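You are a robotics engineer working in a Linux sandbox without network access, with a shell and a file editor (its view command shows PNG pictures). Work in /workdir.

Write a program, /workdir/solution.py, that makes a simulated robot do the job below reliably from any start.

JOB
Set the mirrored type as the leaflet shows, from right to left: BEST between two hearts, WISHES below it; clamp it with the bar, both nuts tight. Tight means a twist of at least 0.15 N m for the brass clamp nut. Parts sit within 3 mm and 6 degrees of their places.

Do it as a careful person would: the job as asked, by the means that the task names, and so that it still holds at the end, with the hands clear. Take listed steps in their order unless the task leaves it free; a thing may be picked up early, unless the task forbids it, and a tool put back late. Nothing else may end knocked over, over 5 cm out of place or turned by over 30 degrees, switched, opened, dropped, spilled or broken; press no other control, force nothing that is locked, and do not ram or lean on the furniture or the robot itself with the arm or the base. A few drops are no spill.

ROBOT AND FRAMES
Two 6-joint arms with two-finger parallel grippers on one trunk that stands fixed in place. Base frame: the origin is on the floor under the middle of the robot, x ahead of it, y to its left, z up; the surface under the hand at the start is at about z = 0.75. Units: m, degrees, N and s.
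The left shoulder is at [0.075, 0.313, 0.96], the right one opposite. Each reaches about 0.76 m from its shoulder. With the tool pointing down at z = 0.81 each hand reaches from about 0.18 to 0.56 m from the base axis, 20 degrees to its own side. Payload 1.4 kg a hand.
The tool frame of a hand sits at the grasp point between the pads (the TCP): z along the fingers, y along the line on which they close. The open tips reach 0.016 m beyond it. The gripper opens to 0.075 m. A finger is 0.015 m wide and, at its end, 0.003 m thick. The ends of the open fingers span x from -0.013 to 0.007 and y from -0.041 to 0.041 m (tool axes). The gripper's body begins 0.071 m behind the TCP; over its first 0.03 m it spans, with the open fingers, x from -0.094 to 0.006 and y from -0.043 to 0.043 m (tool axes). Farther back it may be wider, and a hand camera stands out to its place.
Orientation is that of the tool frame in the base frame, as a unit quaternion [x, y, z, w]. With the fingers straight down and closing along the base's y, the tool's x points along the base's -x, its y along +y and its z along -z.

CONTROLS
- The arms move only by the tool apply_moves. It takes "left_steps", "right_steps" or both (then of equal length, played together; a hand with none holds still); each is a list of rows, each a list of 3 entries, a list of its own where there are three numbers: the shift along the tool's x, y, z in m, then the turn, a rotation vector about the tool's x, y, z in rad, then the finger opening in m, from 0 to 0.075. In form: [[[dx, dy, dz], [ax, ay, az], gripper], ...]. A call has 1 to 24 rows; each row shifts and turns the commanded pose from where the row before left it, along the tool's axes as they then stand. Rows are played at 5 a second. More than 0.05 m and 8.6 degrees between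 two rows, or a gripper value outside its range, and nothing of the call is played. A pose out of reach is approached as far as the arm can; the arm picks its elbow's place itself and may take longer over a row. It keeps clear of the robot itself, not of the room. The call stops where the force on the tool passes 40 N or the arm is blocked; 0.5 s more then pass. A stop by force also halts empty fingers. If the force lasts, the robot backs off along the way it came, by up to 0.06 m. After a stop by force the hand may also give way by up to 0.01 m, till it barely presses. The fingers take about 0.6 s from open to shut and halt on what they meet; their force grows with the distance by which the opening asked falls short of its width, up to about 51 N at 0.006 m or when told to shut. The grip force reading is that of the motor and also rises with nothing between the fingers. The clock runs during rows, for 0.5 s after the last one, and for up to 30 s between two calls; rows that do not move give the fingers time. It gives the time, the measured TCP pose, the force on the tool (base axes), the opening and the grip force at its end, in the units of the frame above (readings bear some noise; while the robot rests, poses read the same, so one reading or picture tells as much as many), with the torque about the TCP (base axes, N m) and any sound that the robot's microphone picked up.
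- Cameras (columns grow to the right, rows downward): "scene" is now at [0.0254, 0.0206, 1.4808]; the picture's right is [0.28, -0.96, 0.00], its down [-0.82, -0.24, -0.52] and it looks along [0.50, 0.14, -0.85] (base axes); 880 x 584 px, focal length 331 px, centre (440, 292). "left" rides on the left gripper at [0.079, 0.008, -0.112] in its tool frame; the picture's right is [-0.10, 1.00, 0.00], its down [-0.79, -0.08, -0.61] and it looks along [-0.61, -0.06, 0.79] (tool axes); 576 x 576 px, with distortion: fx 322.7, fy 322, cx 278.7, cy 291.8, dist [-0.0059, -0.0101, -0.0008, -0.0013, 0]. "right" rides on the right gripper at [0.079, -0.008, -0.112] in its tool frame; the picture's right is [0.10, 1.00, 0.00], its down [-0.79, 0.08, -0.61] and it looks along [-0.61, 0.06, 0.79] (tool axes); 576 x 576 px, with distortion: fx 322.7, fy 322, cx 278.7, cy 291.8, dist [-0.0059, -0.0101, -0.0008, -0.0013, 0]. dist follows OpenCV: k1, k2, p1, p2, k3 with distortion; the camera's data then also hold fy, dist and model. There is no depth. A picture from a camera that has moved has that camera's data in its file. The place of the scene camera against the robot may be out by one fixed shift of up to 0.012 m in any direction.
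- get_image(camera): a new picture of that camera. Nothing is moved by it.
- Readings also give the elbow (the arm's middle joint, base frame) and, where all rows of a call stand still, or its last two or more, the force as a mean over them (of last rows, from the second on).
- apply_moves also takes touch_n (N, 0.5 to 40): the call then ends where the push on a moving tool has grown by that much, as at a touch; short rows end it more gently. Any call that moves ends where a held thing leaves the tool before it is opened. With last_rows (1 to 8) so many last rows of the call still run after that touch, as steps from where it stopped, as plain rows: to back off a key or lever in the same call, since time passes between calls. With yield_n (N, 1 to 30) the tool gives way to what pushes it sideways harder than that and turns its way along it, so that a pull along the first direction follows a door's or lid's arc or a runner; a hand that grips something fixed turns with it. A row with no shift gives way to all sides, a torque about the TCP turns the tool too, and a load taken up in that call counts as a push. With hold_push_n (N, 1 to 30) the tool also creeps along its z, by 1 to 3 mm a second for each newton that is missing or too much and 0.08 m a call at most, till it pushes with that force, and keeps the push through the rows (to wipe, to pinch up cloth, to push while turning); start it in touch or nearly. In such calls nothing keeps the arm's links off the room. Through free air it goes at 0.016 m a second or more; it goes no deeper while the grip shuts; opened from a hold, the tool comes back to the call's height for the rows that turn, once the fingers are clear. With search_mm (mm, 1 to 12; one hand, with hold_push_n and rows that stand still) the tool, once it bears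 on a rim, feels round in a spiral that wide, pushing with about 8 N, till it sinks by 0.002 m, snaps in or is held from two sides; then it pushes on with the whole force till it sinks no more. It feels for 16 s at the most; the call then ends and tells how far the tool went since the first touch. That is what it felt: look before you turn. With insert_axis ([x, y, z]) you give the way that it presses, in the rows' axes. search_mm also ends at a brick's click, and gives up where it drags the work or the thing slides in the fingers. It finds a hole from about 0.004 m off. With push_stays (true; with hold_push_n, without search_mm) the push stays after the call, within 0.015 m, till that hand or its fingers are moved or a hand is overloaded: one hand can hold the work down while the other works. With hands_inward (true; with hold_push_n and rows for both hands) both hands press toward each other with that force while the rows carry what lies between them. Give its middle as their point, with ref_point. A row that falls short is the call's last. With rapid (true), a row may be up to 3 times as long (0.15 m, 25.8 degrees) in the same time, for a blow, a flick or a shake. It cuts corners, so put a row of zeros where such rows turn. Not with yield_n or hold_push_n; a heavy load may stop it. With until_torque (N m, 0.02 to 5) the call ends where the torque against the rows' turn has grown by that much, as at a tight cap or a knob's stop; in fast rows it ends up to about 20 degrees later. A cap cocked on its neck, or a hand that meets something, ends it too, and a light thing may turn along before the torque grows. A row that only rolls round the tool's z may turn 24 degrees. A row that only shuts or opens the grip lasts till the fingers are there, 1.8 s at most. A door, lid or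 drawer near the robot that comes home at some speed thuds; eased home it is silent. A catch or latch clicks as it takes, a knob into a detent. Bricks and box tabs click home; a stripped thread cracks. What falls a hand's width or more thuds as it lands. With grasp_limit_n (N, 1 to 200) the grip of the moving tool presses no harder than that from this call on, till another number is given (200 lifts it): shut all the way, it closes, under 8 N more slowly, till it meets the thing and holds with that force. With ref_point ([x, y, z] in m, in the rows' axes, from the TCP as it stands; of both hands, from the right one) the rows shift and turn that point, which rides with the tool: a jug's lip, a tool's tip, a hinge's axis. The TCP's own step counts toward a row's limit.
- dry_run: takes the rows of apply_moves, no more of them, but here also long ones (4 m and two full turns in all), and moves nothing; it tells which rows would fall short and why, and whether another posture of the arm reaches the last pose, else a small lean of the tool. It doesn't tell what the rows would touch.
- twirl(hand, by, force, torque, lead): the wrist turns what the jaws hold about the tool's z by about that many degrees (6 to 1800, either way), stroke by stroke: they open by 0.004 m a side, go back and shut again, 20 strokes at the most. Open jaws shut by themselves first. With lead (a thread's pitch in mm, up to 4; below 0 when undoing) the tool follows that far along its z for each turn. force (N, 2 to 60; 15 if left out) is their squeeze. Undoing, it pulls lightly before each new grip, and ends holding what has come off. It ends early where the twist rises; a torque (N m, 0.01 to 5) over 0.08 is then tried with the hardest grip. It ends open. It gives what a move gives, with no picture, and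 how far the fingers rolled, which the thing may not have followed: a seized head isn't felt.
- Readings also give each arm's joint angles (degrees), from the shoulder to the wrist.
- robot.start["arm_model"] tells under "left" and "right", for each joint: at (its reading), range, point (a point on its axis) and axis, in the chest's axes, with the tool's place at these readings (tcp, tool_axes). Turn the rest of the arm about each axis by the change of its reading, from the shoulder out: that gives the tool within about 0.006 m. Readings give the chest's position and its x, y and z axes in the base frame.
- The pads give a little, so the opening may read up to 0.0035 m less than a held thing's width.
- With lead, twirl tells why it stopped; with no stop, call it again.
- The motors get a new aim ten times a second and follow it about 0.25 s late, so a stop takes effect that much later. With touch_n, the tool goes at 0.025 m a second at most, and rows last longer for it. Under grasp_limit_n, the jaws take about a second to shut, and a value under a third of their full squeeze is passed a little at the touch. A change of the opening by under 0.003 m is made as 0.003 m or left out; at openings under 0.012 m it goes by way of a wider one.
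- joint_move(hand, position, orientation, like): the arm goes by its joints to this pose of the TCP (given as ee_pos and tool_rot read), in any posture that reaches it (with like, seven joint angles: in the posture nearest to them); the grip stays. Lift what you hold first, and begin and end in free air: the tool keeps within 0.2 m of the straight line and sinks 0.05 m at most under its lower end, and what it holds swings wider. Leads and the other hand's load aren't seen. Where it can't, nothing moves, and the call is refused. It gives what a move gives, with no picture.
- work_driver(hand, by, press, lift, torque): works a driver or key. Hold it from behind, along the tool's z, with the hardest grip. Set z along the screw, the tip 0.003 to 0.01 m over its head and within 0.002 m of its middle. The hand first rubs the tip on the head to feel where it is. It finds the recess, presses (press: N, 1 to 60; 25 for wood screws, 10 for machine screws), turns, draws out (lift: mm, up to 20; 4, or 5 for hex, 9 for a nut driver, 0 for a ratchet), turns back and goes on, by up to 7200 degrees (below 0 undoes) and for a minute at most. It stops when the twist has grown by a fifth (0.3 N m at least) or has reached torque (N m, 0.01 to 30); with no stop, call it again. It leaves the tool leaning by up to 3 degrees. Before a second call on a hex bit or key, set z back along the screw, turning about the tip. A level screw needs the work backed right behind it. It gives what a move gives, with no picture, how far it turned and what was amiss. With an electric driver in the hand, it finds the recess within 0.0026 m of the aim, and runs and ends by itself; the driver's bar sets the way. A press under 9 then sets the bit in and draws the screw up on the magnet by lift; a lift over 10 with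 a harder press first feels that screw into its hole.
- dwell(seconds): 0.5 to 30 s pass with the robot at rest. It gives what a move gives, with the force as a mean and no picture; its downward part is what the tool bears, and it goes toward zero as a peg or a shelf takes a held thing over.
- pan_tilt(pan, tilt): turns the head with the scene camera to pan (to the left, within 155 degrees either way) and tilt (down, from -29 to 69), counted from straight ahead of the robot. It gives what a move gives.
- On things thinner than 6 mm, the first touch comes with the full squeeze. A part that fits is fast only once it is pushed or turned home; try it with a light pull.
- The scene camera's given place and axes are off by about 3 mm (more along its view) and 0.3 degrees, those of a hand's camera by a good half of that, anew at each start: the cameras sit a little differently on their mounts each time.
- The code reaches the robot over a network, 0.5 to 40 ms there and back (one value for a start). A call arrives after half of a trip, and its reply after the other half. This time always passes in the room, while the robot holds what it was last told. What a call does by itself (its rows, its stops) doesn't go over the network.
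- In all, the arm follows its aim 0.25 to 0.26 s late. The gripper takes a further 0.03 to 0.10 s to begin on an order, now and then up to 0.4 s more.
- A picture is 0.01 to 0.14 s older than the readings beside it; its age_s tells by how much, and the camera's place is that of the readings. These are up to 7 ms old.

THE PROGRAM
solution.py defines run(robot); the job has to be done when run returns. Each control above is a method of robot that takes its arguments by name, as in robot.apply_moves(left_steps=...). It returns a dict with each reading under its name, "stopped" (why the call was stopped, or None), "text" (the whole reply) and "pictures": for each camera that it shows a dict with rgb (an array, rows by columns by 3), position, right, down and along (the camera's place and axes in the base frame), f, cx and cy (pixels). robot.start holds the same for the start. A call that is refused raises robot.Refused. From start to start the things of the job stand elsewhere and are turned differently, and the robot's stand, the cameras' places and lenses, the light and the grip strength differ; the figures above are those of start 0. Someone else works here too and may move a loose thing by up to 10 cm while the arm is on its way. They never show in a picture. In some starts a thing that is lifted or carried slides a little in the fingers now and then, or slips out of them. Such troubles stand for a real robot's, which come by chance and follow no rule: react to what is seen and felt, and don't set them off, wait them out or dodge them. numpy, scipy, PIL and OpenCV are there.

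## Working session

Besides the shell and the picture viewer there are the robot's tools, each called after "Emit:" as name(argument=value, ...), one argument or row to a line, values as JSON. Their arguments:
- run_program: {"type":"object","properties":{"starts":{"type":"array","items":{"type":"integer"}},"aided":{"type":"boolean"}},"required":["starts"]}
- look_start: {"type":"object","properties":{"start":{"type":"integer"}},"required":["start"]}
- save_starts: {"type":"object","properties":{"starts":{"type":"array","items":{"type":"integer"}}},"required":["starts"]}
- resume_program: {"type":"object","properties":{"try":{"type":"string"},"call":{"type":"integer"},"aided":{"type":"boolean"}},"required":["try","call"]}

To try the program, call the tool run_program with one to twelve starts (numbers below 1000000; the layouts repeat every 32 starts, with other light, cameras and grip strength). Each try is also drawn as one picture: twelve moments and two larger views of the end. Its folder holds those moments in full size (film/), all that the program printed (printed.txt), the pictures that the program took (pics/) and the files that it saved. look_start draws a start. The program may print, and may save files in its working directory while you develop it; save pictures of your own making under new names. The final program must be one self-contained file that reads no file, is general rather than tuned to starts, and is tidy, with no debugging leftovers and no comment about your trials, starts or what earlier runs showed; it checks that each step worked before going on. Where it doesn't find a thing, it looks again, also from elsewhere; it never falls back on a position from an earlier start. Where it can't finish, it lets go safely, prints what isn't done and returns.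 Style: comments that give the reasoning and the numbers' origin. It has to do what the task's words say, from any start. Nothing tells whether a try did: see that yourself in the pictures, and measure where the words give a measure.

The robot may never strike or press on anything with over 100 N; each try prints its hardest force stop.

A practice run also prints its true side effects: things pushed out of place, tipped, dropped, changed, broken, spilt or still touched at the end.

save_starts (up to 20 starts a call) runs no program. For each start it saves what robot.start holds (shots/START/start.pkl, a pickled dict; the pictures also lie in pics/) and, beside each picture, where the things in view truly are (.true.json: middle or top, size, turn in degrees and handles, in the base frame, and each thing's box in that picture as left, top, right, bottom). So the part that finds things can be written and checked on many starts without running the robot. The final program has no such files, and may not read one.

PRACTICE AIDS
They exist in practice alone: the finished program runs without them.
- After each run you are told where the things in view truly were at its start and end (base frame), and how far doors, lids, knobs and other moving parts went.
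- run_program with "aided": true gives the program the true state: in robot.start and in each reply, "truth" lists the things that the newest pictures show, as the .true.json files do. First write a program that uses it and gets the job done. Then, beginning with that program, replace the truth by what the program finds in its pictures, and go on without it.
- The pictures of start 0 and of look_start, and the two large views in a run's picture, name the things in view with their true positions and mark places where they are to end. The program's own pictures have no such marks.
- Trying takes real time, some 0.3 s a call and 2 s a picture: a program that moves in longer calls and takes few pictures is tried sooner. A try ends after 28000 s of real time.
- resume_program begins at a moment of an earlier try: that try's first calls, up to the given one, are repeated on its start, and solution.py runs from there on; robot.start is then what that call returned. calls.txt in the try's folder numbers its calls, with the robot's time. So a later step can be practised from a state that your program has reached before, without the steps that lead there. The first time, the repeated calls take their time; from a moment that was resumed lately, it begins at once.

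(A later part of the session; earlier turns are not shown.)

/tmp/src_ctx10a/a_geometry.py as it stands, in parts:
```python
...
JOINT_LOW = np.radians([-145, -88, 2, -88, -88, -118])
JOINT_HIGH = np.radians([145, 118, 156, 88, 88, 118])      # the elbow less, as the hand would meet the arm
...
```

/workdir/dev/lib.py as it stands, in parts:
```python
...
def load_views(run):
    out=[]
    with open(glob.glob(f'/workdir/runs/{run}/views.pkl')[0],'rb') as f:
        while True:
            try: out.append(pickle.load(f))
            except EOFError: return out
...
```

Emit:
run_program(
  starts=[18,30,50,41,54,42,56,35,36,48],
  aided=true,
)

```text
start 18: the program ran to its end; ended at 1739 s after 1294 calls; force stops 0; side effects: type nut1 is still touched; picture: runs/033_start18/film.png
truly, at the start (base frame, m): heart type block middle [0.502, 0.211, 0.774], turned 20.0 degrees; letter b type block middle [0.558, -0.249, 0.774], turned 117.0 degrees; letter e type block middle [0.475, 0.16, 0.77], turned -50.0 degrees; letter s type block middle [0.389, -0.268, 0.765], turned -73.0 degrees; letter t type block middle [0.647, 0.237, 0.774], turned -9.0 degrees; heart type block middle [0.61, -0.416, 0.76], turned 55.0 degrees; letter w type block middle [0.551, 0.301, 0.76], turned 145.0 degrees; letter i type block middle [0.44, -0.303, 0.765], turned 86.0 degrees; letter s type block middle [0.497, -0.358, 0.774], turned -113.0 degrees; letter h type block middle [0.499, -0.249, 0.774], turned -163.0 degrees; letter e type block middle [0.466, 0.088, 0.76], turned 2.0 degrees; letter s type block middle [0.511, 0.26, 0.774], turned 44.0 degrees; clamp bar middle [0.651, -0.06, 0.771], turned -90.0 degrees; brass clamp nut middle [0.552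, -0.332, 0.764], turned -7.0 degrees; brass clamp nut middle [0.628, -0.328, 0.764], turned -2.0 degrees; desk top left drawer middle [0.512, 0.489, 0.636], slid to 0.0 (shut 0.0, open 0.33)
truly, at the end (base frame, m): heart type block middle [0.577, -0.12, 0.78], turned -90.0 degrees; letter b type block middle [0.577, -0.096, 0.78], turned -90.0 degrees; letter e type block middle [0.532, -0.024, 0.78], turned -89.0 degrees; letter s type block middle [0.533, -0.072, 0.78], turned -90.0 degrees; letter t type block middle [0.577, -0.023, 0.78], turned -90.0 degrees; heart type block middle [0.577, 0.001, 0.78], turned -90.0 degrees; letter w type block middle [0.533, -0.12, 0.78], turned -90.0 degrees; letter i type block middle [0.533, -0.096, 0.78], turned 90.0 degrees; letter s type block middle [0.577, -0.048, 0.78], turned -90.0 degrees; letter h type block middle [0.532, -0.048, 0.78], turned -90.0 degrees; letter e type block middle [0.577, -0.072, 0.78], turned -90.0 degrees; letter s type block middle [0.532, 0.001, 0.78], turned -90.0 degrees; clamp bar middle [0.555, -0.059, 0.777], turned -90.0 degrees; brass clamp nut middle [0.555, -0.167, 0.786], turned 22.0 degrees; brass clamp nut middle [0.533, 0.085, 0.907], turned -116.0 degrees; letter n type block middle [0.529, 0.12, 0.774], turned -90.0 degrees
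truly, parts that move: desk top left drawer slides from 0 (shut) to 330 (open) mm: 0 at the start, 0 to 0 on the way, 0 at the end; desk top right drawer slides from 0 (shut) to 330 (open) mm: 0 at the start, 0 to 0 on the way, 0 at the end
Not done: tightening the nuts (no nut was found).
Not done: clearing the hands (there is no place to put the nut down).

start 30: the program ran to its end; ended at 1187 s after 820 calls; force stops 0; side effects: none; picture: runs/033_start30/film.png
truly, at the start (base frame, m): heart type block middle [0.43, 0.261, 0.774], turned -6.0 degrees; letter b type block middle [0.329, -0.222, 0.765], turned 45.0 degrees; letter e type block middle [0.419, 0.384, 0.769], turned -178.0 degrees; letter s type block middle [0.516, -0.314, 0.76], turned -50.0 degrees; letter t type block middle [0.549, 0.275, 0.774], turned -90.0 degrees; heart type block middle [0.368, -0.152, 0.76], turned 167.0 degrees; letter w type block middle [0.377, 0.23, 0.77], turned -126.0 degrees; letter i type block middle [0.535, -0.143, 0.774], turned -8.0 degrees; letter s type block middle [0.517, -0.251, 0.774], turned -112.0 degrees; letter h type block middle [0.436, -0.172, 0.774], turned -107.0 degrees; letter e type block middle [0.404, 0.311, 0.774], turned 148.0 degrees; letter s type block middle [0.478, 0.369, 0.774], turned -108.0 degrees; clamp bar middle [0.551, 0.04, 0.771], turned -90.0 degrees; brass clamp nut middle [0.403, -0.269, 0.764], turned -151.0 degrees; brass clamp nut middle [0.454, -0.235, 0.764], turned -59.0 degrees; steel type chase middle [0.455, 0.04, 0.775], turned -90.0 degrees
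truly, at the end (base frame, m): heart type block middle [0.476, -0.019, 0.78], turned -90.0 degrees; letter b type block middle [0.476, 0.005, 0.78], turned -90.0 degrees; letter e type block middle [0.432, 0.077, 0.78], turned -90.0 degrees; letter s type block middle [0.433, 0.101, 0.78], turned -90.0 degrees; letter t type block middle [0.476, 0.077, 0.78], turned -89.0 degrees; heart type block middle [0.476, 0.101, 0.78], turned -90.0 degrees; letter w type block middle [0.432, -0.019, 0.78], turned -90.0 degrees; letter i type block middle [0.432, 0.006, 0.78], turned 90.0 degrees; letter s type block middle [0.476, 0.053, 0.78], turned -90.0 degrees; letter h type block middle [0.432, 0.053, 0.78], turned -90.0 degrees; letter e type block middle [0.476, 0.029, 0.78], turned -90.0 degrees; letter s type block middle [0.432, 0.029, 0.78], turned -90.0 degrees; clamp bar middle [0.453, 0.041, 0.777], turned -90.0 degrees; brass clamp nut middle [0.454, -0.067, 0.786], turned -107.0 degrees; brass clamp nut middle [0.454, 0.149, 0.785], turned 131.0 degrees; letter a type block middle [0.489, 0.331, 0.774], turned -90.0 degrees
The type is set and clamped, and both nuts are tight.

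start 50: the program ran to its end; ended at 1661 s after 1227 calls; force stops 0; side effects: type nut1 on the floor; picture: runs/033_start50/film.png
truly, at the start (base frame, m): heart type block middle [0.502, 0.211, 0.774], turned 20.0 degrees; letter b type block middle [0.558, -0.249, 0.774], turned 117.0 degrees; letter e type block middle [0.475, 0.16, 0.77], turned -50.0 degrees; letter s type block middle [0.389, -0.268, 0.765], turned -73.0 degrees; letter t type block middle [0.647, 0.237, 0.774], turned -9.0 degrees; heart type block middle [0.61, -0.416, 0.76], turned 55.0 degrees; letter w type block middle [0.551, 0.301, 0.76], turned 145.0 degrees; letter i type block middle [0.44, -0.303, 0.765], turned 86.0 degrees; letter s type block middle [0.497, -0.358, 0.774], turned -113.0 degrees; letter h type block middle [0.499, -0.249, 0.774], turned -163.0 degrees; letter e type block middle [0.466, 0.088, 0.76], turned 2.0 degrees; letter s type block middle [0.511, 0.26, 0.774], turned 44.0 degrees; clamp bar middle [0.651, -0.06, 0.771], turned -90.0 degrees; brass clamp nut middle [0.552, -0.332, 0.764], turned -7.0 degrees; brass clamp nut middle [0.628, -0.328, 0.764], turned -2.0 degrees; desk top left drawer middle [0.512, 0.489, 0.636], slid to 0.0 (shut 0.0, open 0.33)
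truly, at the end (base frame, m): heart type block middle [0.577, -0.119, 0.78], turned -90.0 degrees; letter b type block middle [0.577, -0.095, 0.78], turned -90.0 degrees; letter e type block middle [0.577, -0.071, 0.78], turned -90.0 degrees; letter s type block middle [0.532, -0.071, 0.78], turned -91.0 degrees; letter t type block middle [0.577, -0.023, 0.78], turned -90.0 degrees; heart type block middle [0.577, 0.0, 0.78], turned -90.0 degrees; letter w type block middle [0.532, -0.119, 0.78], turned -89.0 degrees; letter i type block middle [0.532, -0.096, 0.78], turned 90.0 degrees; letter s type block middle [0.577, -0.048, 0.78], turned -90.0 degrees; letter h type block middle [0.533, -0.048, 0.78], turned -90.0 degrees; letter e type block middle [0.532, -0.024, 0.78], turned -90.0 degrees; letter s type block middle [0.532, 0.001, 0.78], turned -89.0 degrees; clamp bar middle [0.554, -0.059, 0.777], turned -90.0 degrees; brass clamp nut middle [0.554, -0.167, 0.786], turned 22.0 degrees; brass clamp nut middle [-0.17, 0.348, 0.005], turned -39.0 degrees; desk top left drawer middle [0.512, 0.489, 0.636], slid to 0.0 (shut 0.0, open 0.33)
truly, parts that move: desk top left drawer slides from 0 (shut) to 330 (open) mm: 0 at the start, 0 to 0 on the way, 0 at the end; desk top right drawer slides from 0 (shut) to 330 (open) mm: 0 at the start, 0 to 0 on the way, 0 at the end
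Not done: tightening the nuts (no nut was found).

start 41: the program ran to its end; ended at 1131 s after 771 calls; force stops 0; side effects: none; picture: runs/033_start41/film.png
truly, at the start (base frame, m): heart type block middle [0.46, 0.243, 0.76], turned 67.0 degrees; letter b type block middle [0.491, -0.422, 0.774], turned -79.0 degrees; letter e type block middle [0.515, 0.113, 0.774], turned -131.0 degrees; letter t type block middle [0.418, 0.224, 0.76], turned -45.0 degrees; heart type block middle [0.56, -0.419, 0.774], turned 88.0 degrees; letter w type block middle [0.571, 0.118, 0.774], turned -157.0 degrees; letter i type block middle [0.363, -0.277, 0.765], turned -132.0 degrees; letter s type block middle [0.38, -0.446, 0.765], turned -123.0 degrees; letter h type block middle [0.609, -0.273, 0.774], turned 172.0 degrees; letter e type block middle [0.607, 0.058, 0.774], turned 127.0 degrees; letter s type block middle [0.465, 0.115, 0.774], turned 44.0 degrees; clamp bar middle [0.601, -0.11, 0.771], turned -90.0 degrees; brass clamp nut middle [0.407, -0.385, 0.755], turned -1.0 degrees; brass clamp nut middle [0.556, -0.285, 0.764], turned -40.0 degrees; steel type chase middle [0.505, -0.11, 0.775], turned -90.0 degrees; wood type board middle [0.535, -0.11, 0.758], turned -90.0 degrees
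truly, at the end (base frame, m): heart type block middle [0.526, -0.05, 0.78], turned -90.0 degrees; letter b type block middle [0.526, -0.146, 0.78], turned -90.0 degrees; letter e type block middle [0.526, -0.122, 0.78], turned -90.0 degrees; letter s type block middle [0.482, -0.122, 0.78], turned -90.0 degrees; letter t type block middle [0.526, -0.074, 0.78], turned -90.0 degrees; heart type block middle [0.526, -0.169, 0.78], turned -90.0 degrees; letter w type block middle [0.482, -0.17, 0.78], turned -90.0 degrees; letter i type block middle [0.482, -0.146, 0.78], turned -90.0 degrees; letter s type block middle [0.526, -0.098, 0.78], turned -90.0 degrees; letter h type block middle [0.482, -0.098, 0.78], turned -90.0 degrees; letter e type block middle [0.482, -0.074, 0.78], turned -90.0 degrees; letter s type block middle [0.482, -0.05, 0.78], turned -90.0 degrees; clamp bar middle [0.503, -0.109, 0.777], turned -90.0 degrees; brass clamp nut middle [0.504, -0.217, 0.786], turned -123.0 degrees; brass clamp nut middle [0.505, -0.001, 0.785], turned -61.0 degrees; desk top left drawer middle [0.462, 0.439, 0.636], slid to 0.0 (shut 0.0, open 0.33)
truly, parts that move: desk top left drawer slides from 0 (shut) to 330 (open) mm: 0 at the start, 0 to 0 on the way, 0 at the end; desk top right drawer slides from 0 (shut) to 330 (open) mm: 0 at the start, 0 to 0 on the way, 0 at the end
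The type is set and clamped, and both nuts are tight.

start 54: the program ran to its end; ended at 1136 s after 831 calls; force stops 0; side effects: none; picture: runs/033_start54/film.png
truly, at the start (base frame, m): heart type block middle [0.49, 0.243, 0.76], turned -6.0 degrees; letter b type block middle [0.456, -0.456, 0.769], turned 161.0 degrees; letter e type block middle [0.599, 0.18, 0.774], turned -90.0 degrees; letter s type block middle [0.586, -0.283, 0.774], turned 111.0 degrees; letter t type block middle [0.487, 0.119, 0.774], turned 46.0 degrees; heart type block middle [0.549, -0.475, 0.76], turned 73.0 degrees; letter w type block middle [0.454, 0.246, 0.76], turned 123.0 degrees; letter i type block middle [0.536, -0.314, 0.774], turned -44.0 degrees; letter s type block middle [0.359, -0.29, 0.765], turned 127.0 degrees; letter h type block middle [0.46, -0.273, 0.774], turned -42.0 degrees; letter e type block middle [0.554, 0.137, 0.774], turned -144.0 degrees; letter s type block middle [0.564, 0.218, 0.774], turned 82.0 degrees; clamp bar middle [0.601, -0.11, 0.771], turned -90.0 degrees; brass clamp nut middle [0.518, -0.403, 0.764], turned 67.0 degrees; brass clamp nut middle [0.605, -0.367, 0.764], turned 23.0 degrees; desk top left drawer middle [0.462, 0.439, 0.636], slid to 0.0 (shut 0.0, open 0.33)
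truly, at the end (base frame, m): heart type block middle [0.526, -0.049, 0.78], turned -90.0 degrees; letter b type block middle [0.526, -0.145, 0.78], turned -89.0 degrees; letter e type block middle [0.482, -0.074, 0.78], turned -90.0 degrees; letter s type block middle [0.482, -0.121, 0.78], turned -90.0 degrees; letter t type block middle [0.526, -0.074, 0.78], turned -90.0 degrees; heart type block middle [0.526, -0.169, 0.78], turned -90.0 degrees; letter w type block middle [0.482, -0.169, 0.78], turned -90.0 degrees; letter i type block middle [0.482, -0.145, 0.78], turned 91.0 degrees; letter s type block middle [0.526, -0.098, 0.78], turned -90.0 degrees; letter h type block middle [0.482, -0.097, 0.78], turned -90.0 degrees; letter e type block middle [0.526, -0.121, 0.78], turned -90.0 degrees; letter s type block middle [0.483, -0.05, 0.78], turned -90.0 degrees; clamp bar middle [0.601, -0.11, 0.771], turned -90.0 degrees; brass clamp nut middle [0.518, -0.403, 0.764], turned 67.0 degrees; brass clamp nut middle [0.605, -0.367, 0.764], turned 23.0 degrees; desk top left drawer middle [0.462, 0.439, 0.636], slid to 0.0 (shut 0.0, open 0.33)
truly, parts that move: desk top left drawer slides from 0 (shut) to 330 (open) mm: 0 at the start, 0 to 0 on the way, 0 at the end; desk top right drawer slides from 0 (shut) to 330 (open) mm: 0 at the start, 0 to 0 on the way, 0 at the end
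Not done: laying the bar, tightening the nuts (the bar isn't where it should be).

start 42: the program ran to its end; ended at 1319 s after 923 calls; force stops 0; side effects: none; picture: runs/033_start42/film.png
truly, at the start (base frame, m): heart type block middle [0.495, 0.334, 0.774], turned -83.0 degrees; letter b type block middle [0.519, -0.144, 0.774], turned 107.0 degrees; letter e type block middle [0.457, 0.446, 0.76], turned -107.0 degrees; letter s type block middle [0.553, -0.252, 0.77], turned 31.0 degrees; letter t type block middle [0.599, 0.433, 0.77], turned -22.0 degrees; heart type block middle [0.378, -0.206, 0.765], turned -45.0 degrees; letter w type block middle [0.594, 0.375, 0.774], turned -179.0 degrees; letter i type block middle [0.525, -0.19, 0.774], turned -2.0 degrees; letter s type block middle [0.496, -0.077, 0.774], turned 139.0 degrees; letter h type block middle [0.597, -0.082, 0.774], turned 66.0 degrees; letter e type block middle [0.599, 0.27, 0.774], turned -90.0 degrees; letter s type block middle [0.527, 0.432, 0.77], turned -145.0 degrees; clamp bar middle [0.601, 0.09, 0.771], turned -90.0 degrees; brass clamp nut middle [0.384, -0.106, 0.755], turned 132.0 degrees; brass clamp nut middle [0.3, -0.077, 0.755], turned 93.0 degrees; desk top right drawer middle [0.462, -0.461, 0.636], slid to 0.0 (shut 0.0, open 0.33)
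truly, at the end (base frame, m): heart type block middle [0.526, 0.032, 0.78], turned -90.0 degrees; letter b type block middle [0.526, 0.055, 0.78], turned -90.0 degrees; letter e type block middle [0.482, 0.127, 0.78], turned -89.0 degrees; letter s type block middle [0.482, 0.151, 0.78], turned -90.0 degrees; letter t type block middle [0.526, 0.127, 0.78], turned -90.0 degrees; heart type block middle [0.526, 0.151, 0.78], turned -90.0 degrees; letter w type block middle [0.482, 0.032, 0.78], turned -90.0 degrees; letter i type block middle [0.482, 0.055, 0.78], turned 90.0 degrees; letter s type block middle [0.526, 0.103, 0.78], turned -90.0 degrees; letter h type block middle [0.482, 0.103, 0.78], turned -90.0 degrees; letter e type block middle [0.526, 0.079, 0.78], turned -89.0 degrees; letter s type block middle [0.482, 0.079, 0.78], turned -89.0 degrees; clamp bar middle [0.503, 0.091, 0.777], turned -90.0 degrees; brass clamp nut middle [0.504, 0.199, 0.785], turned -42.0 degrees; brass clamp nut middle [0.504, -0.017, 0.786], turned 155.0 degrees; letter n type block middle [0.479, 0.271, 0.774], turned -90.0 degrees
truly, parts that move: desk top right drawer slides from 0 (shut) to 330 (open) mm: 0 at the start, 0 to 0 on the way, 0 at the end
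The type is set and clamped, and both nuts are tight.

start 56: the program ran to its end; ended at 1038 s after 752 calls; force stops 0; side effects: none; picture: runs/033_start56/film.png
truly, at the start (base frame, m): heart type block middle [0.484, 0.443, 0.76], turned 4.0 degrees; letter b type block middle [0.306, -0.111, 0.765], turned 44.0 degrees; letter e type block middle [0.36, 0.439, 0.76], turned -11.0 degrees; letter s type block middle [0.53, -0.114, 0.774], turned 87.0 degrees; letter t type block middle [0.534, 0.341, 0.774], turned 38.0 degrees; heart type block middle [0.558, -0.253, 0.765], turned 99.0 degrees; letter w type block middle [0.401, 0.311, 0.774], turned -34.0 degrees; letter i type block middle [0.485, -0.111, 0.774], turned -17.0 degrees; letter s type block middle [0.559, -0.159, 0.774], turned -160.0 degrees; letter h type block middle [0.392, -0.186, 0.774], turned 2.0 degrees; letter e type block middle [0.549, 0.27, 0.774], turned -90.0 degrees; letter s type block middle [0.555, 0.393, 0.774], turned 173.0 degrees; clamp bar middle [0.551, 0.09, 0.771], turned -90.0 degrees; brass clamp nut middle [0.364, -0.076, 0.755], turned -64.0 degrees; brass clamp nut middle [0.446, -0.256, 0.755], turned -87.0 degrees; letter a type block middle [0.489, 0.38, 0.774], turned -90.0 degrees
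truly, at the end (base frame, m): heart type block middle [0.476, 0.151, 0.78], turned -90.0 degrees; letter b type block middle [0.476, 0.055, 0.78], turned -90.0 degrees; letter e type block middle [0.432, 0.127, 0.78], turned -89.0 degrees; letter s type block middle [0.432, 0.151, 0.78], turned -90.0 degrees; letter t type block middle [0.476, 0.127, 0.78], turned -90.0 degrees; heart type block middle [0.476, 0.031, 0.78], turned -90.0 degrees; letter w type block middle [0.432, 0.031, 0.78], turned -90.0 degrees; letter i type block middle [0.432, 0.055, 0.78], turned 90.0 degrees; letter s type block middle [0.476, 0.103, 0.78], turned -90.0 degrees; letter h type block middle [0.432, 0.103, 0.78], turned -89.0 degrees; letter e type block middle [0.476, 0.079, 0.78], turned -90.0 degrees; letter s type block middle [0.432, 0.079, 0.78], turned -90.0 degrees; clamp bar middle [0.52, 0.098, 0.767], turned -88.0 degrees; brass clamp nut middle [0.364, -0.076, 0.755], turned -64.0 degrees; brass clamp nut middle [0.446, -0.256, 0.755], turned -87.0 degrees; letter a type block middle [0.489, 0.38, 0.774], turned -90.0 degrees
Not done: laying the bar, tightening the nuts (the bar is out of reach).

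start 35: the program ran to its end; ended at 1261 s after 885 calls; force stops 0; side effects: none; picture: runs/033_start35/film.png
truly, at the start (base frame, m): heart type block middle [0.479, 0.275, 0.774], turned -90.0 degrees; letter b type block middle [0.449, -0.174, 0.774], turned -165.0 degrees; letter e type block middle [0.591, 0.349, 0.774], turned -79.0 degrees; letter s type block middle [0.506, -0.249, 0.774], turned -98.0 degrees; letter t type block middle [0.67, 0.082, 0.76], turned -80.0 degrees; heart type block middle [0.358, -0.132, 0.765], turned 86.0 degrees; letter i type block middle [0.519, -0.203, 0.774], turned 33.0 degrees; letter s type block middle [0.518, -0.302, 0.77], turned -28.0 degrees; letter h type block middle [0.572, -0.31, 0.769], turned -136.0 degrees; letter e type block middle [0.451, 0.32, 0.774], turned 33.0 degrees; letter s type block middle [0.441, 0.368, 0.774], turned -176.0 degrees; clamp bar middle [0.601, 0.04, 0.771], turned -90.0 degrees; brass clamp nut middle [0.351, -0.213, 0.755], turned -132.0 degrees; brass clamp nut middle [0.46, -0.221, 0.764], turned 24.0 degrees; letter n type block middle [0.479, 0.22, 0.774], turned -90.0 degrees; steel type chase middle [0.505, 0.04, 0.775], turned -90.0 degrees
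truly, at the end (base frame, m): heart type block middle [0.527, 0.101, 0.78], turned -89.0 degrees; letter b type block middle [0.527, 0.005, 0.78], turned -90.0 degrees; letter e type block middle [0.483, 0.077, 0.78], turned -89.0 degrees; letter s type block middle [0.483, 0.029, 0.78], turned -90.0 degrees; letter t type block middle [0.527, 0.077, 0.78], turned -89.0 degrees; heart type block middle [0.527, -0.019, 0.78], turned -90.0 degrees; letter w type block middle [0.483, -0.019, 0.78], turned -90.0 degrees; letter i type block middle [0.483, 0.005, 0.78], turned 90.0 degrees; letter s type block middle [0.483, 0.101, 0.78], turned -90.0 degrees; letter h type block middle [0.483, 0.053, 0.78], turned -90.0 degrees; letter e type block middle [0.527, 0.029, 0.78], turned -90.0 degrees; letter s type block middle [0.527, 0.053, 0.78], turned -89.0 degrees; clamp bar middle [0.504, 0.041, 0.777], turned -90.0 degrees; brass clamp nut middle [0.505, -0.067, 0.786], turned 56.0 degrees; brass clamp nut middle [0.505, 0.149, 0.785], turned -32.0 degrees; letter a type block middle [0.539, 0.331, 0.774], turned -90.0 degrees
truly, parts that move: desk top right drawer slides from 0 (shut) to 330 (open) mm: 0 at the start, 0 to 0 on the way, 0 at the end
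The type is set and clamped, and both nuts are tight.

start 36: the program ran to its end; ended at 1617 s after 1219 calls; force stops 0; side effects: type nut1 is still touched; picture: runs/033_start36/film.png
truly, at the start (base frame, m): heart type block middle [0.413, 0.297, 0.76], turned -36.0 degrees; letter b type block middle [0.605, -0.307, 0.765], turned -83.0 degrees; letter e type block middle [0.569, 0.397, 0.76], turned -104.0 degrees; letter s type block middle [0.52, -0.196, 0.774], turned 80.0 degrees; letter t type block middle [0.454, 0.382, 0.77], turned 9.0 degrees; heart type block middle [0.51, -0.307, 0.769], turned -19.0 degrees; letter w type block middle [0.594, 0.318, 0.774], turned -10.0 degrees; letter i type block middle [0.408, -0.133, 0.76], turned -175.0 degrees; letter s type block middle [0.567, -0.202, 0.774], turned 12.0 degrees; letter h type block middle [0.386, -0.218, 0.765], turned 64.0 degrees; letter e type block middle [0.493, 0.325, 0.774], turned 0.0 degrees; letter s type block middle [0.501, 0.278, 0.774], turned -115.0 degrees; clamp bar middle [0.601, 0.04, 0.771], turned -90.0 degrees; brass clamp nut middle [0.47, -0.274, 0.764], turned -178.0 degrees; brass clamp nut middle [0.312, -0.2, 0.755], turned 158.0 degrees; letter a type block middle [0.539, 0.33, 0.774], turned -90.0 degrees
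truly, at the end (base frame, m): heart type block middle [0.527, 0.101, 0.78], turned -90.0 degrees; letter b type block middle [0.526, 0.005, 0.78], turned -90.0 degrees; letter e type block middle [0.482, 0.077, 0.78], turned -90.0 degrees; letter s type block middle [0.482, 0.029, 0.78], turned -90.0 degrees; letter t type block middle [0.527, 0.077, 0.78], turned -90.0 degrees; heart type block middle [0.526, -0.019, 0.78], turned -90.0 degrees; letter w type block middle [0.482, -0.019, 0.78], turned -90.0 degrees; letter i type block middle [0.482, 0.004, 0.78], turned 90.0 degrees; letter s type block middle [0.482, 0.101, 0.78], turned -90.0 degrees; letter h type block middle [0.482, 0.053, 0.78], turned -90.0 degrees; letter e type block middle [0.527, 0.029, 0.78], turned -90.0 degrees; letter s type block middle [0.526, 0.053, 0.78], turned -89.0 degrees; clamp bar middle [0.504, 0.041, 0.777], turned -90.0 degrees; brass clamp nut middle [0.504, -0.067, 0.786], turned -158.0 degrees; brass clamp nut middle [0.269, 0.437, 0.915], turned -126.0 degrees; letter a type block middle [0.539, 0.33, 0.774], turned -90.0 degrees
truly, parts that move: desk top right drawer slides from 0 (shut) to 330 (open) mm: 0 at the start, 0 to 0 on the way, 0 at the end
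Not done: tightening the nuts (no nut was found).

start 48: the program ran to its end; ended at 1308 s after 861 calls; force stops 0; side effects: none; picture: runs/033_start48/film.png
truly, at the start (base frame, m): heart type block middle [0.479, 0.275, 0.774], turned -90.0 degrees; letter b type block middle [0.514, -0.125, 0.774], turned 47.0 degrees; letter e type block middle [0.595, 0.355, 0.774], turned -48.0 degrees; letter s type block middle [0.405, -0.176, 0.765], turned 84.0 degrees; letter t type block middle [0.543, 0.389, 0.76], turned 89.0 degrees; heart type block middle [0.456, -0.325, 0.76], turned 10.0 degrees; letter w type block middle [0.605, 0.263, 0.774], turned -2.0 degrees; letter i type block middle [0.592, -0.308, 0.765], turned -76.0 degrees; letter s type block middle [0.58, -0.153, 0.774], turned 114.0 degrees; letter h type block middle [0.52, -0.226, 0.774], turned 166.0 degrees; letter e type block middle [0.482, 0.324, 0.774], turned 114.0 degrees; letter s type block middle [0.481, 0.391, 0.76], turned 105.0 degrees; clamp bar middle [0.601, 0.04, 0.771], turned -90.0 degrees; brass clamp nut middle [0.441, -0.239, 0.764], turned -88.0 degrees; brass clamp nut middle [0.578, -0.198, 0.764], turned -102.0 degrees; letter a type block middle [0.539, 0.33, 0.774], turned -90.0 degrees
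truly, at the end (base frame, m): heart type block middle [0.526, -0.019, 0.78], turned -90.0 degrees; letter b type block middle [0.526, 0.005, 0.78], turned -90.0 degrees; letter e type block middle [0.526, 0.029, 0.78], turned -90.0 degrees; letter s type block middle [0.526, 0.053, 0.78], turned -90.0 degrees; letter t type block middle [0.526, 0.077, 0.78], turned -90.0 degrees; heart type block middle [0.527, 0.101, 0.78], turned -90.0 degrees; letter w type block middle [0.482, -0.019, 0.78], turned -90.0 degrees; letter i type block middle [0.482, 0.005, 0.78], turned 90.0 degrees; letter s type block middle [0.483, 0.101, 0.78], turned -90.0 degrees; letter h type block middle [0.483, 0.053, 0.78], turned -90.0 degrees; letter e type block middle [0.483, 0.077, 0.78], turned -90.0 degrees; letter s type block middle [0.483, 0.029, 0.78], turned -90.0 degrees; clamp bar middle [0.504, 0.041, 0.777], turned -90.0 degrees; brass clamp nut middle [0.505, -0.067, 0.786], turned 16.0 degrees; brass clamp nut middle [0.505, 0.149, 0.785], turned -127.0 degrees; letter a type block middle [0.539, 0.33, 0.774], turned -90.0 degrees
truly, parts that move: desk top right drawer slides from 0 (shut) to 330 (open) mm: 0 at the start, 0 to 0 on the way, 0 at the end
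The type is set and clamped, and both nuts are tight.
```

```bash
cd /workdir; sh dev/keep.sh; cat src/n_bar.py; for s in 54 56; do echo == $s; sed -n '/CHECKPOINT type/,$p' runs/033_start$s/dev.txt | grep -v "chase \[" | cut -c1-230 | head -70; done
```

```text
# ---------------------------------------------------------------- the bar
# It is held near one end. That end's hole goes over its stud first, whose tapered tip finds it from
# 1.7 mm off. As the bar is then levelled, the rows of type lead the other hole to its stud.

STUD_HEIGHT = (STUD_TOP_Z - CHASE_Z) / MM
NEAR_HOLE = np.array([0, STUD_Y / MM - BAR_GRIP, -4]) * MM
BAR_SEAT = 2                                           # mm; its underside lies on the blocks' feet


def spot_bar(view, world):
    """Where the head's camera may show the bar, a dark red strip: the pixels of its two ends."""
    outline = rectangle(11 * MM, 120 * MM, 0)
    edges = np.concatenate([edge_points(outline, kind, 10 * MM) for kind in (DARKER, REDDER)])
    guesses = [world.chase @ pose(about(EZ, yaw), [x, y, 0]) for x in (-0.14, -0.02, 0.1) for y in np.arange(-0.24, 0.25, 0.12)
               for yaw in range(0, 180, 3)]
    T = search_picture(view, guesses, 26, lambda eye: edges)[0]
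    return view.project(apply(T, [[0, 0.12, 0], [0, -0.12, 0]]))


def bar_between(a, b):
    along = unit(a - b)
    across = unit(np.cross(along, EZ))
    return pose(np.stack([across, along, np.cross(across, along)], 1), (a + b) / 2 + along * BAR_GRIP * MM)


def fit_bar(views, world, starts):
    """The bar that fits these close views best, with its support as its merit."""
    views = [view.without([one for part in world.parts for one in part.boxes if one[0][2, 3] > starts[0][2, 3]]) for view in views]
    for view in views:
        trace(view)
    bars = [Bar(T) for T in starts]
    for bar in bars:
        bar.pose = fit_pose(views, bar.edges, bar.pose, loose(8, 4), (10, 7, 5, 3, 2))[0]
    bar = max(bars, key=lambda bar: support(bar, views))
    bar.pose = slid(views, bar.pose, 40)
    bar.merit = refine(bar, views)
    # If it lies level, its height is known better from what it lies on: the rests, the board or the desk.
    ends = apply(bar.pose, [[0, 0, 0], OTHER_END[:3, 3]])
    for z in (CHASE_Z, BOARD_Z + 4 * MM, DESK_Z + 4 * MM):
        if np.abs(ends[:, 2] - z).max() < 4 * MM:
            bar.pose = bar_between(*(ends * [1, 1, 0] + z * EZ))
            bar.merit = refine(bar, views, loose((3, 3, 0.1), (0.05, 0.05, 2)))
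    return bar


def over_studs(side, height, tilt=0.0, aside=(0, 0), twist=0.0):
    """The bar's pose in the chase's frame: the nearer hole so many mm over the chase's top and beside
    the stud on this side, and the far end raised by tilt degrees."""
    R = about(EZ, twist + 90 * (1 - side)) @ about(EX, -tilt)
    return pose(R, np.array([aside[0], side * STUD_Y / MM + aside[1], height]) * MM - R @ NEAR_HOLE)


def laying_costs(hands, world, bar):
    """Of each grip for laying the bar. Fingers that come tipped don't always turn it square, and its
    hole then binds on the stud, so it had better be put down nearer and taken again."""
    seats = [world.chase @ over_studs(side, BAR_SEAT + 1) for side in (1, -1)]
    costs = np.min([grip_costs(hands, world, bar, T, 6 * MM) for T in seats], 0)
    costs += 1.5 * obliqueness(hands[0], seats[0] @ GRIPS[Bar].tools) ** 2
    return np.repeat(costs[..., ::len(Bar.tips)], len(Bar.tips), -1) + 0.3 * np.abs(np.tile(Bar.tips, len(Bar.depths)))


def next_aim(missed, spread):
    """Where to come down next, in mm beside a stud, after missing it at these places: the likeliest
    spot, if the aim is only good to that spread along x and y."""
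    places = square(7, 0.5)

    def finds(at):
        return np.exp(-((places - at) ** 2).sum(-1) / 1.7 ** 2)

    chance = np.exp(-0.5 * ((places / spread) ** 2).sum(1)) * np.prod([1 - 0.85 * finds(at) for at in missed], 0)
    return places[np.argmax(finds(places[:, None]) @ chance)]


def lay_bar(hand, world):
    bar = hand.part
    side = min((1, -1), key=lambda s: strain(hand, (world.chase @ over_studs(s, BAR_SEAT) @ hand.grip)[None])[0])

    def tool(*where):
        return world.seen @ over_studs(side, *where) @ hand.grip

    def pressing(push, *where):
        return hand.bearing(tool(*where), apply(world.seen @ over_studs(side, *where), NEAR_HOLE), -push * EZ)

    def hole():
        return apply(inv(world.seen) @ hand.pose @ inv(hand.grip), NEAR_HOLE) / MM - [0, side * STUD_Y / MM, 0]

    def note_(tag):
        rel = inv(world.seen) @ hand.pose @ inv(hand.grip)
        dbg('   ' + tag, (apply(rel, NEAR_HOLE) - [0, side * STUD_Y, 0]) * 1000, (apply(rel @ OTHER_END, NEAR_HOLE) + [0, side * STUD_Y, 0]) * 1000, np.degrees(rotvec(over_studs(side, 0)[:3, :3].T @ rel[:3, :3])), hand.opening, truth(hand, 'bar'))

    hand.travel(tool(STUD_HEIGHT + 22, 8), world)
    missed = []
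    for _ in range(12):
        aside = next_aim(missed, (1.6, 1.8))
        for height in (15, 9):
            hand.steer(tool(STUD_HEIGHT + height, 8, aside))
        view = hand.look()
        dbg('   held', check_held(hand, view, world))
        see_chase(view, world, hand)
        hand.steer(tool(STUD_HEIGHT + 3, 8, aside))
        note_('hover')
        hand.play([pressing(push, height, 8, aside) for push, height in ((0, 22), (0, 20), (0.5, 18), (1, 17), (2, 16), (2, 16))])
        note_('land')
        feel_range(hand, hole()[2] - STUD_HEIGHT - 0.5)
        missed.append(hole()[:2])
        if hole()[2] < STUD_HEIGHT - 1.5:
            hand.play([pressing(2, height, tilt) for height, tilt in ((14, 7), (12, 6), (10, 5), (8, 4), (6, 3), (4, 2), (2, 1), (2, 0), (2, 0))])
            note_('level')
            hand.play([pressing(4, 2, tilt, (0, 0), twist) for tilt, twist in ((-1, 1.5), (-1, -1.5), (-1, 0), (0, 0), (0, 0))])
            note_('press')
            if hole()[2] < STUD_HEIGHT / 2 + 2:      # what is left, it falls once it is let go
                break
        hand.go(hand.biased(tool(STUD_HEIGHT + 22, 8)), shift=0.01)
    else:
        raise Failure("the bar didn't go over its stud")
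    bar.pose, bar.home = world.chase @ over_studs(side, BAR_SEAT), True
    world.parts.append(bar)
    let_go(hand, hand.width, 6 * MM)
== 54
CHECKPOINT type t=810.5
## bar right cost 2.44 at [ 98. -91.  -0.] up [ 0. -0.  1.] z [ 0.5  -0.   -0.87] w 19.2 home t=810
   FAIL: the bar isn't where it should be
   bar 0.49 [97.98 89.9  -7.85] [ 0.  1. -0.] [0. 0. 1.]
   bar 0.81 [96.6  93.7   0.15] [ 0.  1. -0.] [-0.  0.  1.]
## bar right cost 2.26 at [ 96. -90.   0.] up [-0.  0.  1.] z [ 0.34  0.   -0.94] w 19.2 home t=874
   FAIL: the bar isn't where it should be
   bar 0.47 [102.5   90.81 -17.  ] [-0.  1.  0.] [-0. -0.  1.]
   bar 0.81 [96.8  93.81  0.39] [ 0.  1. -0.] [0. 0. 1.]
## bar right cost 2.29 at [ 97. -90.   1.] up [0. 0. 1.] z [ 0.34 -0.   -0.94] w 19.2 home t=938
   FAIL: the bar isn't where it should be
   bar 0.68 [96.75 91.85 -0.12] [0. 1. 0.] [ 0. -0.  1.]
## bar right cost 2.22 at [ 96. -92.  -0.] up [ 0. -0.  1.] z [ 0.34 -0.   -0.94] w 19.2 home t=970
   FAIL: the bar isn't where it should be
   bar 0.75 [96.55 92.75  0.02] [ 0.  1. -0.] [-0.  0.  1.]
## bar right cost 2.21 at [ 96. -91.   0.] up [-0.  0.  1.] z [ 0.34  0.   -0.94] w 19.2 home t=1002
   FAIL: the bar isn't where it should be
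   bar 0.70 [97.39 91.94  0.21] [ 0.01  1.   -0.  ] [-0.  0.  1.]
## bar right cost 2.14 at [ 96. -92.   1.] up [-0.  0.  1.] z [ 0.34  0.   -0.94] w 19.2 home t=1033
   FAIL: the bar isn't where it should be
   bar 0.72 [96.61 92.    0.23] [ 0.  1. -0.] [-0.  0.  1.]
## bar right cost 2.26 at [ 96. -92.   0.] up [-0.  0.  1.] z [ 0.34  0.   -0.94] w 19.2 home t=1064
   FAIL: the bar isn't where it should be
   bar 0.73 [95.95 92.5   0.45] [ 0.  1. -0.] [0. 0. 1.]
## bar right cost 2.21 at [ 96. -91.   1.] up [0. 0. 1.] z [ 0.34 -0.   -0.94] w 19.2 home t=1096
   FAIL: the bar isn't where it should be
   bar 0.70 [96.56 92.44  0.  ] [ 0.  1. -0.] [0. 0. 1.]
## bar right cost 2.26 at [ 96. -92.   0.] up [0. 0. 1.] z [ 0.34 -0.   -0.94] w 19.2 home t=1128
>> Not done: laying the bar, tightening the nuts (the bar isn't where it should be).
== 56
CHECKPOINT type t=721.1
## bar left cost 1.55 at [97. 91.  0.] up [0. 0. 1.] z [ 0.34 -0.   -0.94] w 19.2 home t=721
   reached [-0.18  0.08  0.79]
   took 0.90 [ 0.97 -0.52 -2.45] 0.1 0.0187
   STOP stopped in row 4 (left hand): the held thing left the tool; the commanded pose is now the measured one [0.07, 0.06, -0.02] 
   FAIL: the left hand was stopped: stopped in row 4 (left hand): the held thing left the tool; the commanded pose is now the measured one
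   misses 0:0.8 1:0.3 2:0.2 3:0.3 4:0.3 5:0.4 6:0.3 7:0.6 8:0.2 9:0.3 10:0.2 11:0.3
   found []
   bar 0.59 [ 63.39 100.17  -7.88] [-0.03  1.   -0.  ] [-0.  0.  1.]
   FAIL: the bar is out of reach
   misses 0:0.7 1:0.2 2:0.3 3:0.3 4:0.3 5:0.4 6:0.3 7:0.6 8:0.2 9:0.3 10:0.2 11:0.3
   found []
   bar 0.61 [ 62.56 100.43  -0.16] [-0.03  1.    0.  ] [-0. -0.  1.]
   FAIL: the bar is out of reach
   misses 0:0.8 1:0.3 2:0.2 3:0.3 4:0.3 5:0.4 6:0.3 7:0.6 8:0.3 9:0.3 10:0.3 11:0.3
   found [('block', '0.56', [44, -65])]
   bar 0.67 [62.22 97.77 -3.13] [-0.04  1.    0.01] [ 0.07 -0.01  1.  ]
   FAIL: the bar is out of reach
   bar 0.63 [61.29 97.88 -3.66] [-0.04  1.    0.01] [-0.1  -0.01  0.99]
   FAIL: the bar is out of reach
   bar 0.63 [63.3  97.86 -0.18] [-0.03  1.    0.  ] [-0. -0.  1.]
   FAIL: the bar is out of reach
   bar 0.69 [62.05 97.66 -2.56] [-0.04  1.    0.01] [ 0.11 -0.01  0.99]
   FAIL: the bar is out of reach
   bar 0.74 [61.68 97.68 -1.32] [-0.04  1.    0.02] [ 0.25 -0.01  0.97]
   FAIL: the bar is out of reach
   bar 0.60 [66.35 99.28 -8.1 ] [-0.03  1.    0.  ] [-0. -0.  1.]
>> Not done: laying the bar, tightening the nuts (the bar is out of reach).
```

```bash
cd /workdir/dev; python3 show.py 033_start54 | tr '|' '\n' | tail -32 | tr '\n' '|'; echo; python3 show.py 033_start56 | tr '|' '\n' | tail -22 | tr '\n' '|'
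```

```text
 160 proof r | 161 survey r | 164 take r | 165 survey l | 168 survey r | 171 survey l | 174 survey r | 177 take r | 178 survey l | 181 survey r | 184 survey l | 187 survey r | 190 take r | 191 survey l | 194 survey r | 197 take r | 198 survey l | 201 survey r | 204 take r | 205 survey l | 208 survey r | 211 take r | 212 survey l | 215 survey r | 218 take r | 219 survey l | 222 survey r | 225 take r | 226 survey l | 229 survey r | 232 take r | 233|
 134 take l | 136 set11 l | 138 proof l | 139 survey l | 142 take l | 144 survey l | 153 survey r | 156 survey l | 165 survey r | 168 survey l | 177 survey r | 180 survey l | 183 survey r | 186 survey l | 189 survey r | 192 survey l | 195 survey r | 198 survey l | 201 survey r | 204 survey l | 207 survey r | 210|
```

```bash
cd /workdir/dev; python3 show.py 033_start54 164,177,190,204 top; cp /tmp/a.png /tmp/b.png; python3 show.py 033_start56 142,143,150,151,152,153,154,155 top
```

```text
(no output)
```

View /tmp/b.png

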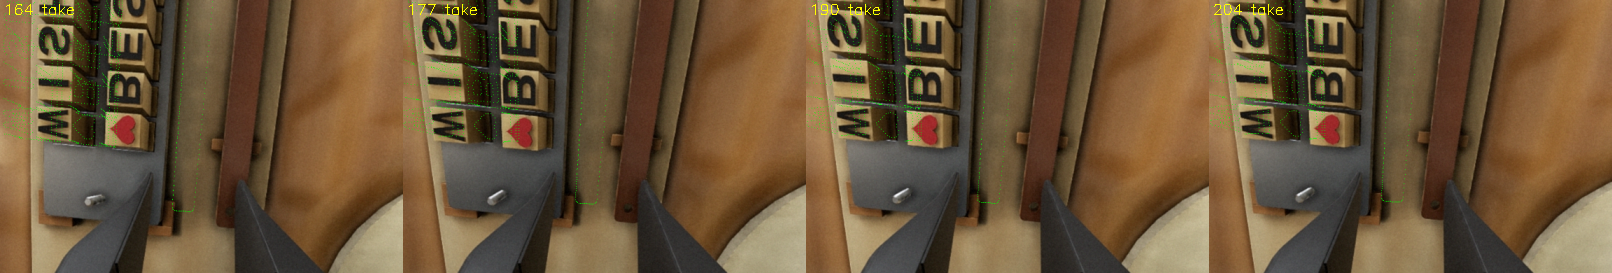

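View /tmp/a.png

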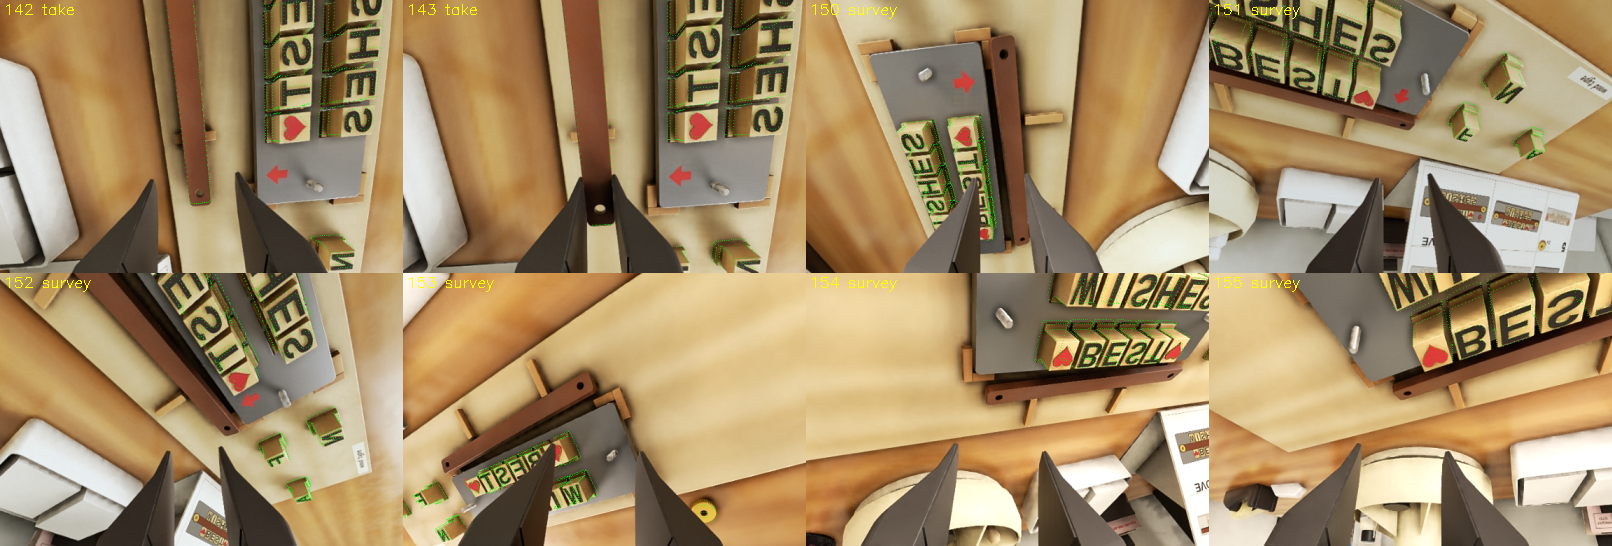

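```bash
cd /workdir/dev; cat ../src/a_geometry.py | sed -n 60,143p; python3 - <<'E'
from lib import *
R=load_views('033_start54')
for i in list(range(158,171))+[177,190]:
    r=R[i];print(i,r['tag'],r['hand'],np.degrees(r['q']),r['tool'][:3,3])
print(np.degrees(R[164]['errors'][:6]),R[164]['errors'][6:9]*1000)
print(np.degrees(JOINT_LOW),np.degrees(JOINT_HIGH))
E
```

```text
def angle(a, b):
    """Between two poses' orientations, in degrees."""
    return float(np.degrees(np.arccos(np.clip((np.trace(a[:3, :3].T @ b[:3, :3]) - 1) / 2, -1, 1))))


def heading(v):
    return float(np.degrees(np.arctan2(v[1], v[0])))


def wrap(degrees):
    return (degrees + 180.0) % 360.0 - 180.0


def tool_down(yaw, pitch=0.0, roll=0.0):
    """Fingers down and the camera on the robot's side, then turned by yaw about the vertical.
    pitch turns about the closing line (above 0 the camera comes down), roll tips that line."""
    return about(EZ, yaw) @ about(EX, roll) @ about(EY, -pitch) @ np.diag([-1.0, 1.0, -1.0])


# ---------------------------------------------------------------- the arm
# Link lengths and ranges are those of robot.start["arm_model"]. The joints are counted so that
# both arms share one formula: 1 and 6 about +z, 2 to 4 about +y, 5 about +x.

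ARM_BASE = {"left": np.array([0.06, 0.3, 0.96]), "right": np.array([0.06, -0.3, 0.96])}
SHOULDER_OUT, UPPER_ARM, FOREARM, WRIST_LINK = 0.02, 0.264, np.array([0.245, 0.06]), 0.074
WRIST_IN_TOOL = np.array([-0.044, 0.0, -0.1663])
JOINT_LOW = np.radians([-145, -88, 2, -88, -88, -118])
JOINT_HIGH = np.radians([145, 118, 156, 88, 88, 118])      # the elbow less, as the hand would meet the arm
JOINT_AXES = np.array([EZ, EY, EY, EY, EX, EZ])
JOINT_ZERO = np.radians([0, 0, 90, 90, 0, 0])
LINKS = np.array([[0, 0, 0], [SHOULDER_OUT, 0, 0], [0, 0, UPPER_ARM], [FOREARM[0], 0, FOREARM[1]],
                  [0, 0, -WRIST_LINK], [0, 0, 0]])
FLANGE = pose(np.diag([-1.0, 1.0, -1.0]), [WRIST_IN_TOOL[0], 0.0, WRIST_IN_TOOL[2]])


def joint_frames(hand, q):
    T = pose(pos=ARM_BASE[hand])
    frames = []
    for link, axis, turn in zip(LINKS, JOINT_AXES, q - JOINT_ZERO):
        T = T @ pose(rotation(axis * turn), link)
        frames.append(T)
    return frames


def forward(hand, q):
    return joint_frames(hand, q)[-1] @ FLANGE


def inverse(hand, T):
    """Joint angles (elbow up) for tool poses of shape (..., 4, 4), and the room that is left in
    degrees to the nearest joint's end or to the stretched arm; below 0 is out of reach."""
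    R = T[..., :3, :3]
    wrist = T[..., :3, 3] + R @ WRIST_IN_TOOL - ARM_BASE[hand]
    q1 = np.arctan2(wrist[..., 1], wrist[..., 0])
    out = np.stack([np.cos(q1), np.sin(q1), 0 * q1], -1)
    side = np.stack([-np.sin(q1), np.cos(q1), 0 * q1], -1)
    z = R[..., 2]
    q5 = np.arcsin(np.clip((z * side).sum(-1), -1, 1))
    slope = np.arctan2(-(z * out).sum(-1), -z[..., 2])
    axis5 = out * np.cos(slope)[..., None] - EZ * np.sin(slope)[..., None]
    q6 = np.arctan2(-(R[..., 1] * axis5).sum(-1), -(R[..., 0] * axis5).sum(-1))
    r = np.hypot(wrist[..., 0], wrist[..., 1]) + WRIST_LINK * np.sin(slope) - SHOULDER_OUT
    h = wrist[..., 2] + WRIST_LINK * np.cos(slope)
    fore, span = np.hypot(*FOREARM), np.hypot(r, h)
    cosine = (span ** 2 - UPPER_ARM ** 2 - fore ** 2) / (2 * UPPER_ARM * fore)
    bend = np.arccos(np.clip(cosine, -1, 0.993))      # it stays 1 mm short of being stretched
    q2 = np.arctan2(r, h) - np.arctan2(fore * np.sin(bend), UPPER_ARM + fore * np.cos(bend))
    q3 = bend + np.arctan2(FOREARM[1], FOREARM[0])
    q = np.stack([q1, q2, q3, slope + np.pi - q2 - q3, q5, q6], -1)
    room = np.degrees(np.minimum(q - JOINT_LOW, JOINT_HIGH - q).min(-1))
    # A nearly stretched arm is ill-conditioned: 1 mm of spare span counts as 1 degree of room.
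    return q, np.minimum(room, (UPPER_ARM + fore - span) / MM)


def read_pose(reply, hand):
    return pose(Rotation.from_quat(reply[hand + "_tool_rot"]).as_matrix(), reply[hand + "_ee_pos"])


def between(a, b, share):
    """The pose that lies this share of the way from a to b."""
    turn = rotvec(a[:3, :3].T @ b[:3, :3])
    return pose(a[:3, :3] @ rotation(turn * share), a[:3, 3] + share * (b[:3, 3] - a[:3, 3]))
158 set11 right [ 41.65  62.78  43.94  69.3  -14.81  49.5 ] [ 0.48 -0.05  0.84]
159 set11 right [36.04 63.43 49.35 62.81 -0.07 53.55] [ 0.48 -0.05  0.79]
160 proof right [44.51 37.43 83.14 55.24 -0.11 45.11] [ 0.37 -0.06  0.85]
161 survey right [ 43.31  48.55  57.61  65.25 -24.29  44.78] [ 0.47 -0.07  0.9 ]
162 survey right [11.66 47.59 54.91 64.54 22.8  13.92] [ 0.51 -0.16  0.9 ]
163 survey right [ 25.19  32.59  89.87  35.5  -24.22 -51.41] [ 0.49 -0.15  0.86]
164 take right [ -2.93  75.28  26.63  73.86  29.79 -86.4 ] [ 0.6  -0.21  0.83]
165 survey left [-28.95  53.8   53.45  41.55  -2.23  -2.  ] [0.56 0.02 0.87]
166 survey left [-27.46  63.41  35.46  55.11   0.43  58.22] [ 0.57 -0.01  0.87]
167 survey left [-41.98  60.76  48.67  53.34  16.58 -78.84] [ 0.53 -0.01  0.85]
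168 survey right [18.2  36.53 84.53 30.19 -4.22 44.82] [ 0.55 -0.2   0.86]
169 survey right [ 10.58  28.27 102.44  10.39  -5.73 -44.02] [ 0.54 -0.2   0.86]
170 survey right [  13.79   37.08   83.54   35.16   -5.   -103.31] [ 0.57 -0.16  0.87]
177 take right [  0.36  71.21  29.7   72.82  19.45 -90.48] [ 0.6  -0.21  0.84]
190 take right [  0.25  71.8   28.43  73.51  19.58 -90.29] [ 0.6  -0.21  0.84]
[ 0.02 -0.06  0.5   4.01  0.12  0.11] [15.11 -6.88 -4.17]
[-145.  -88.    2.  -88.  -88. -118.] [145. 118. 156.  88.  88. 118.]
```

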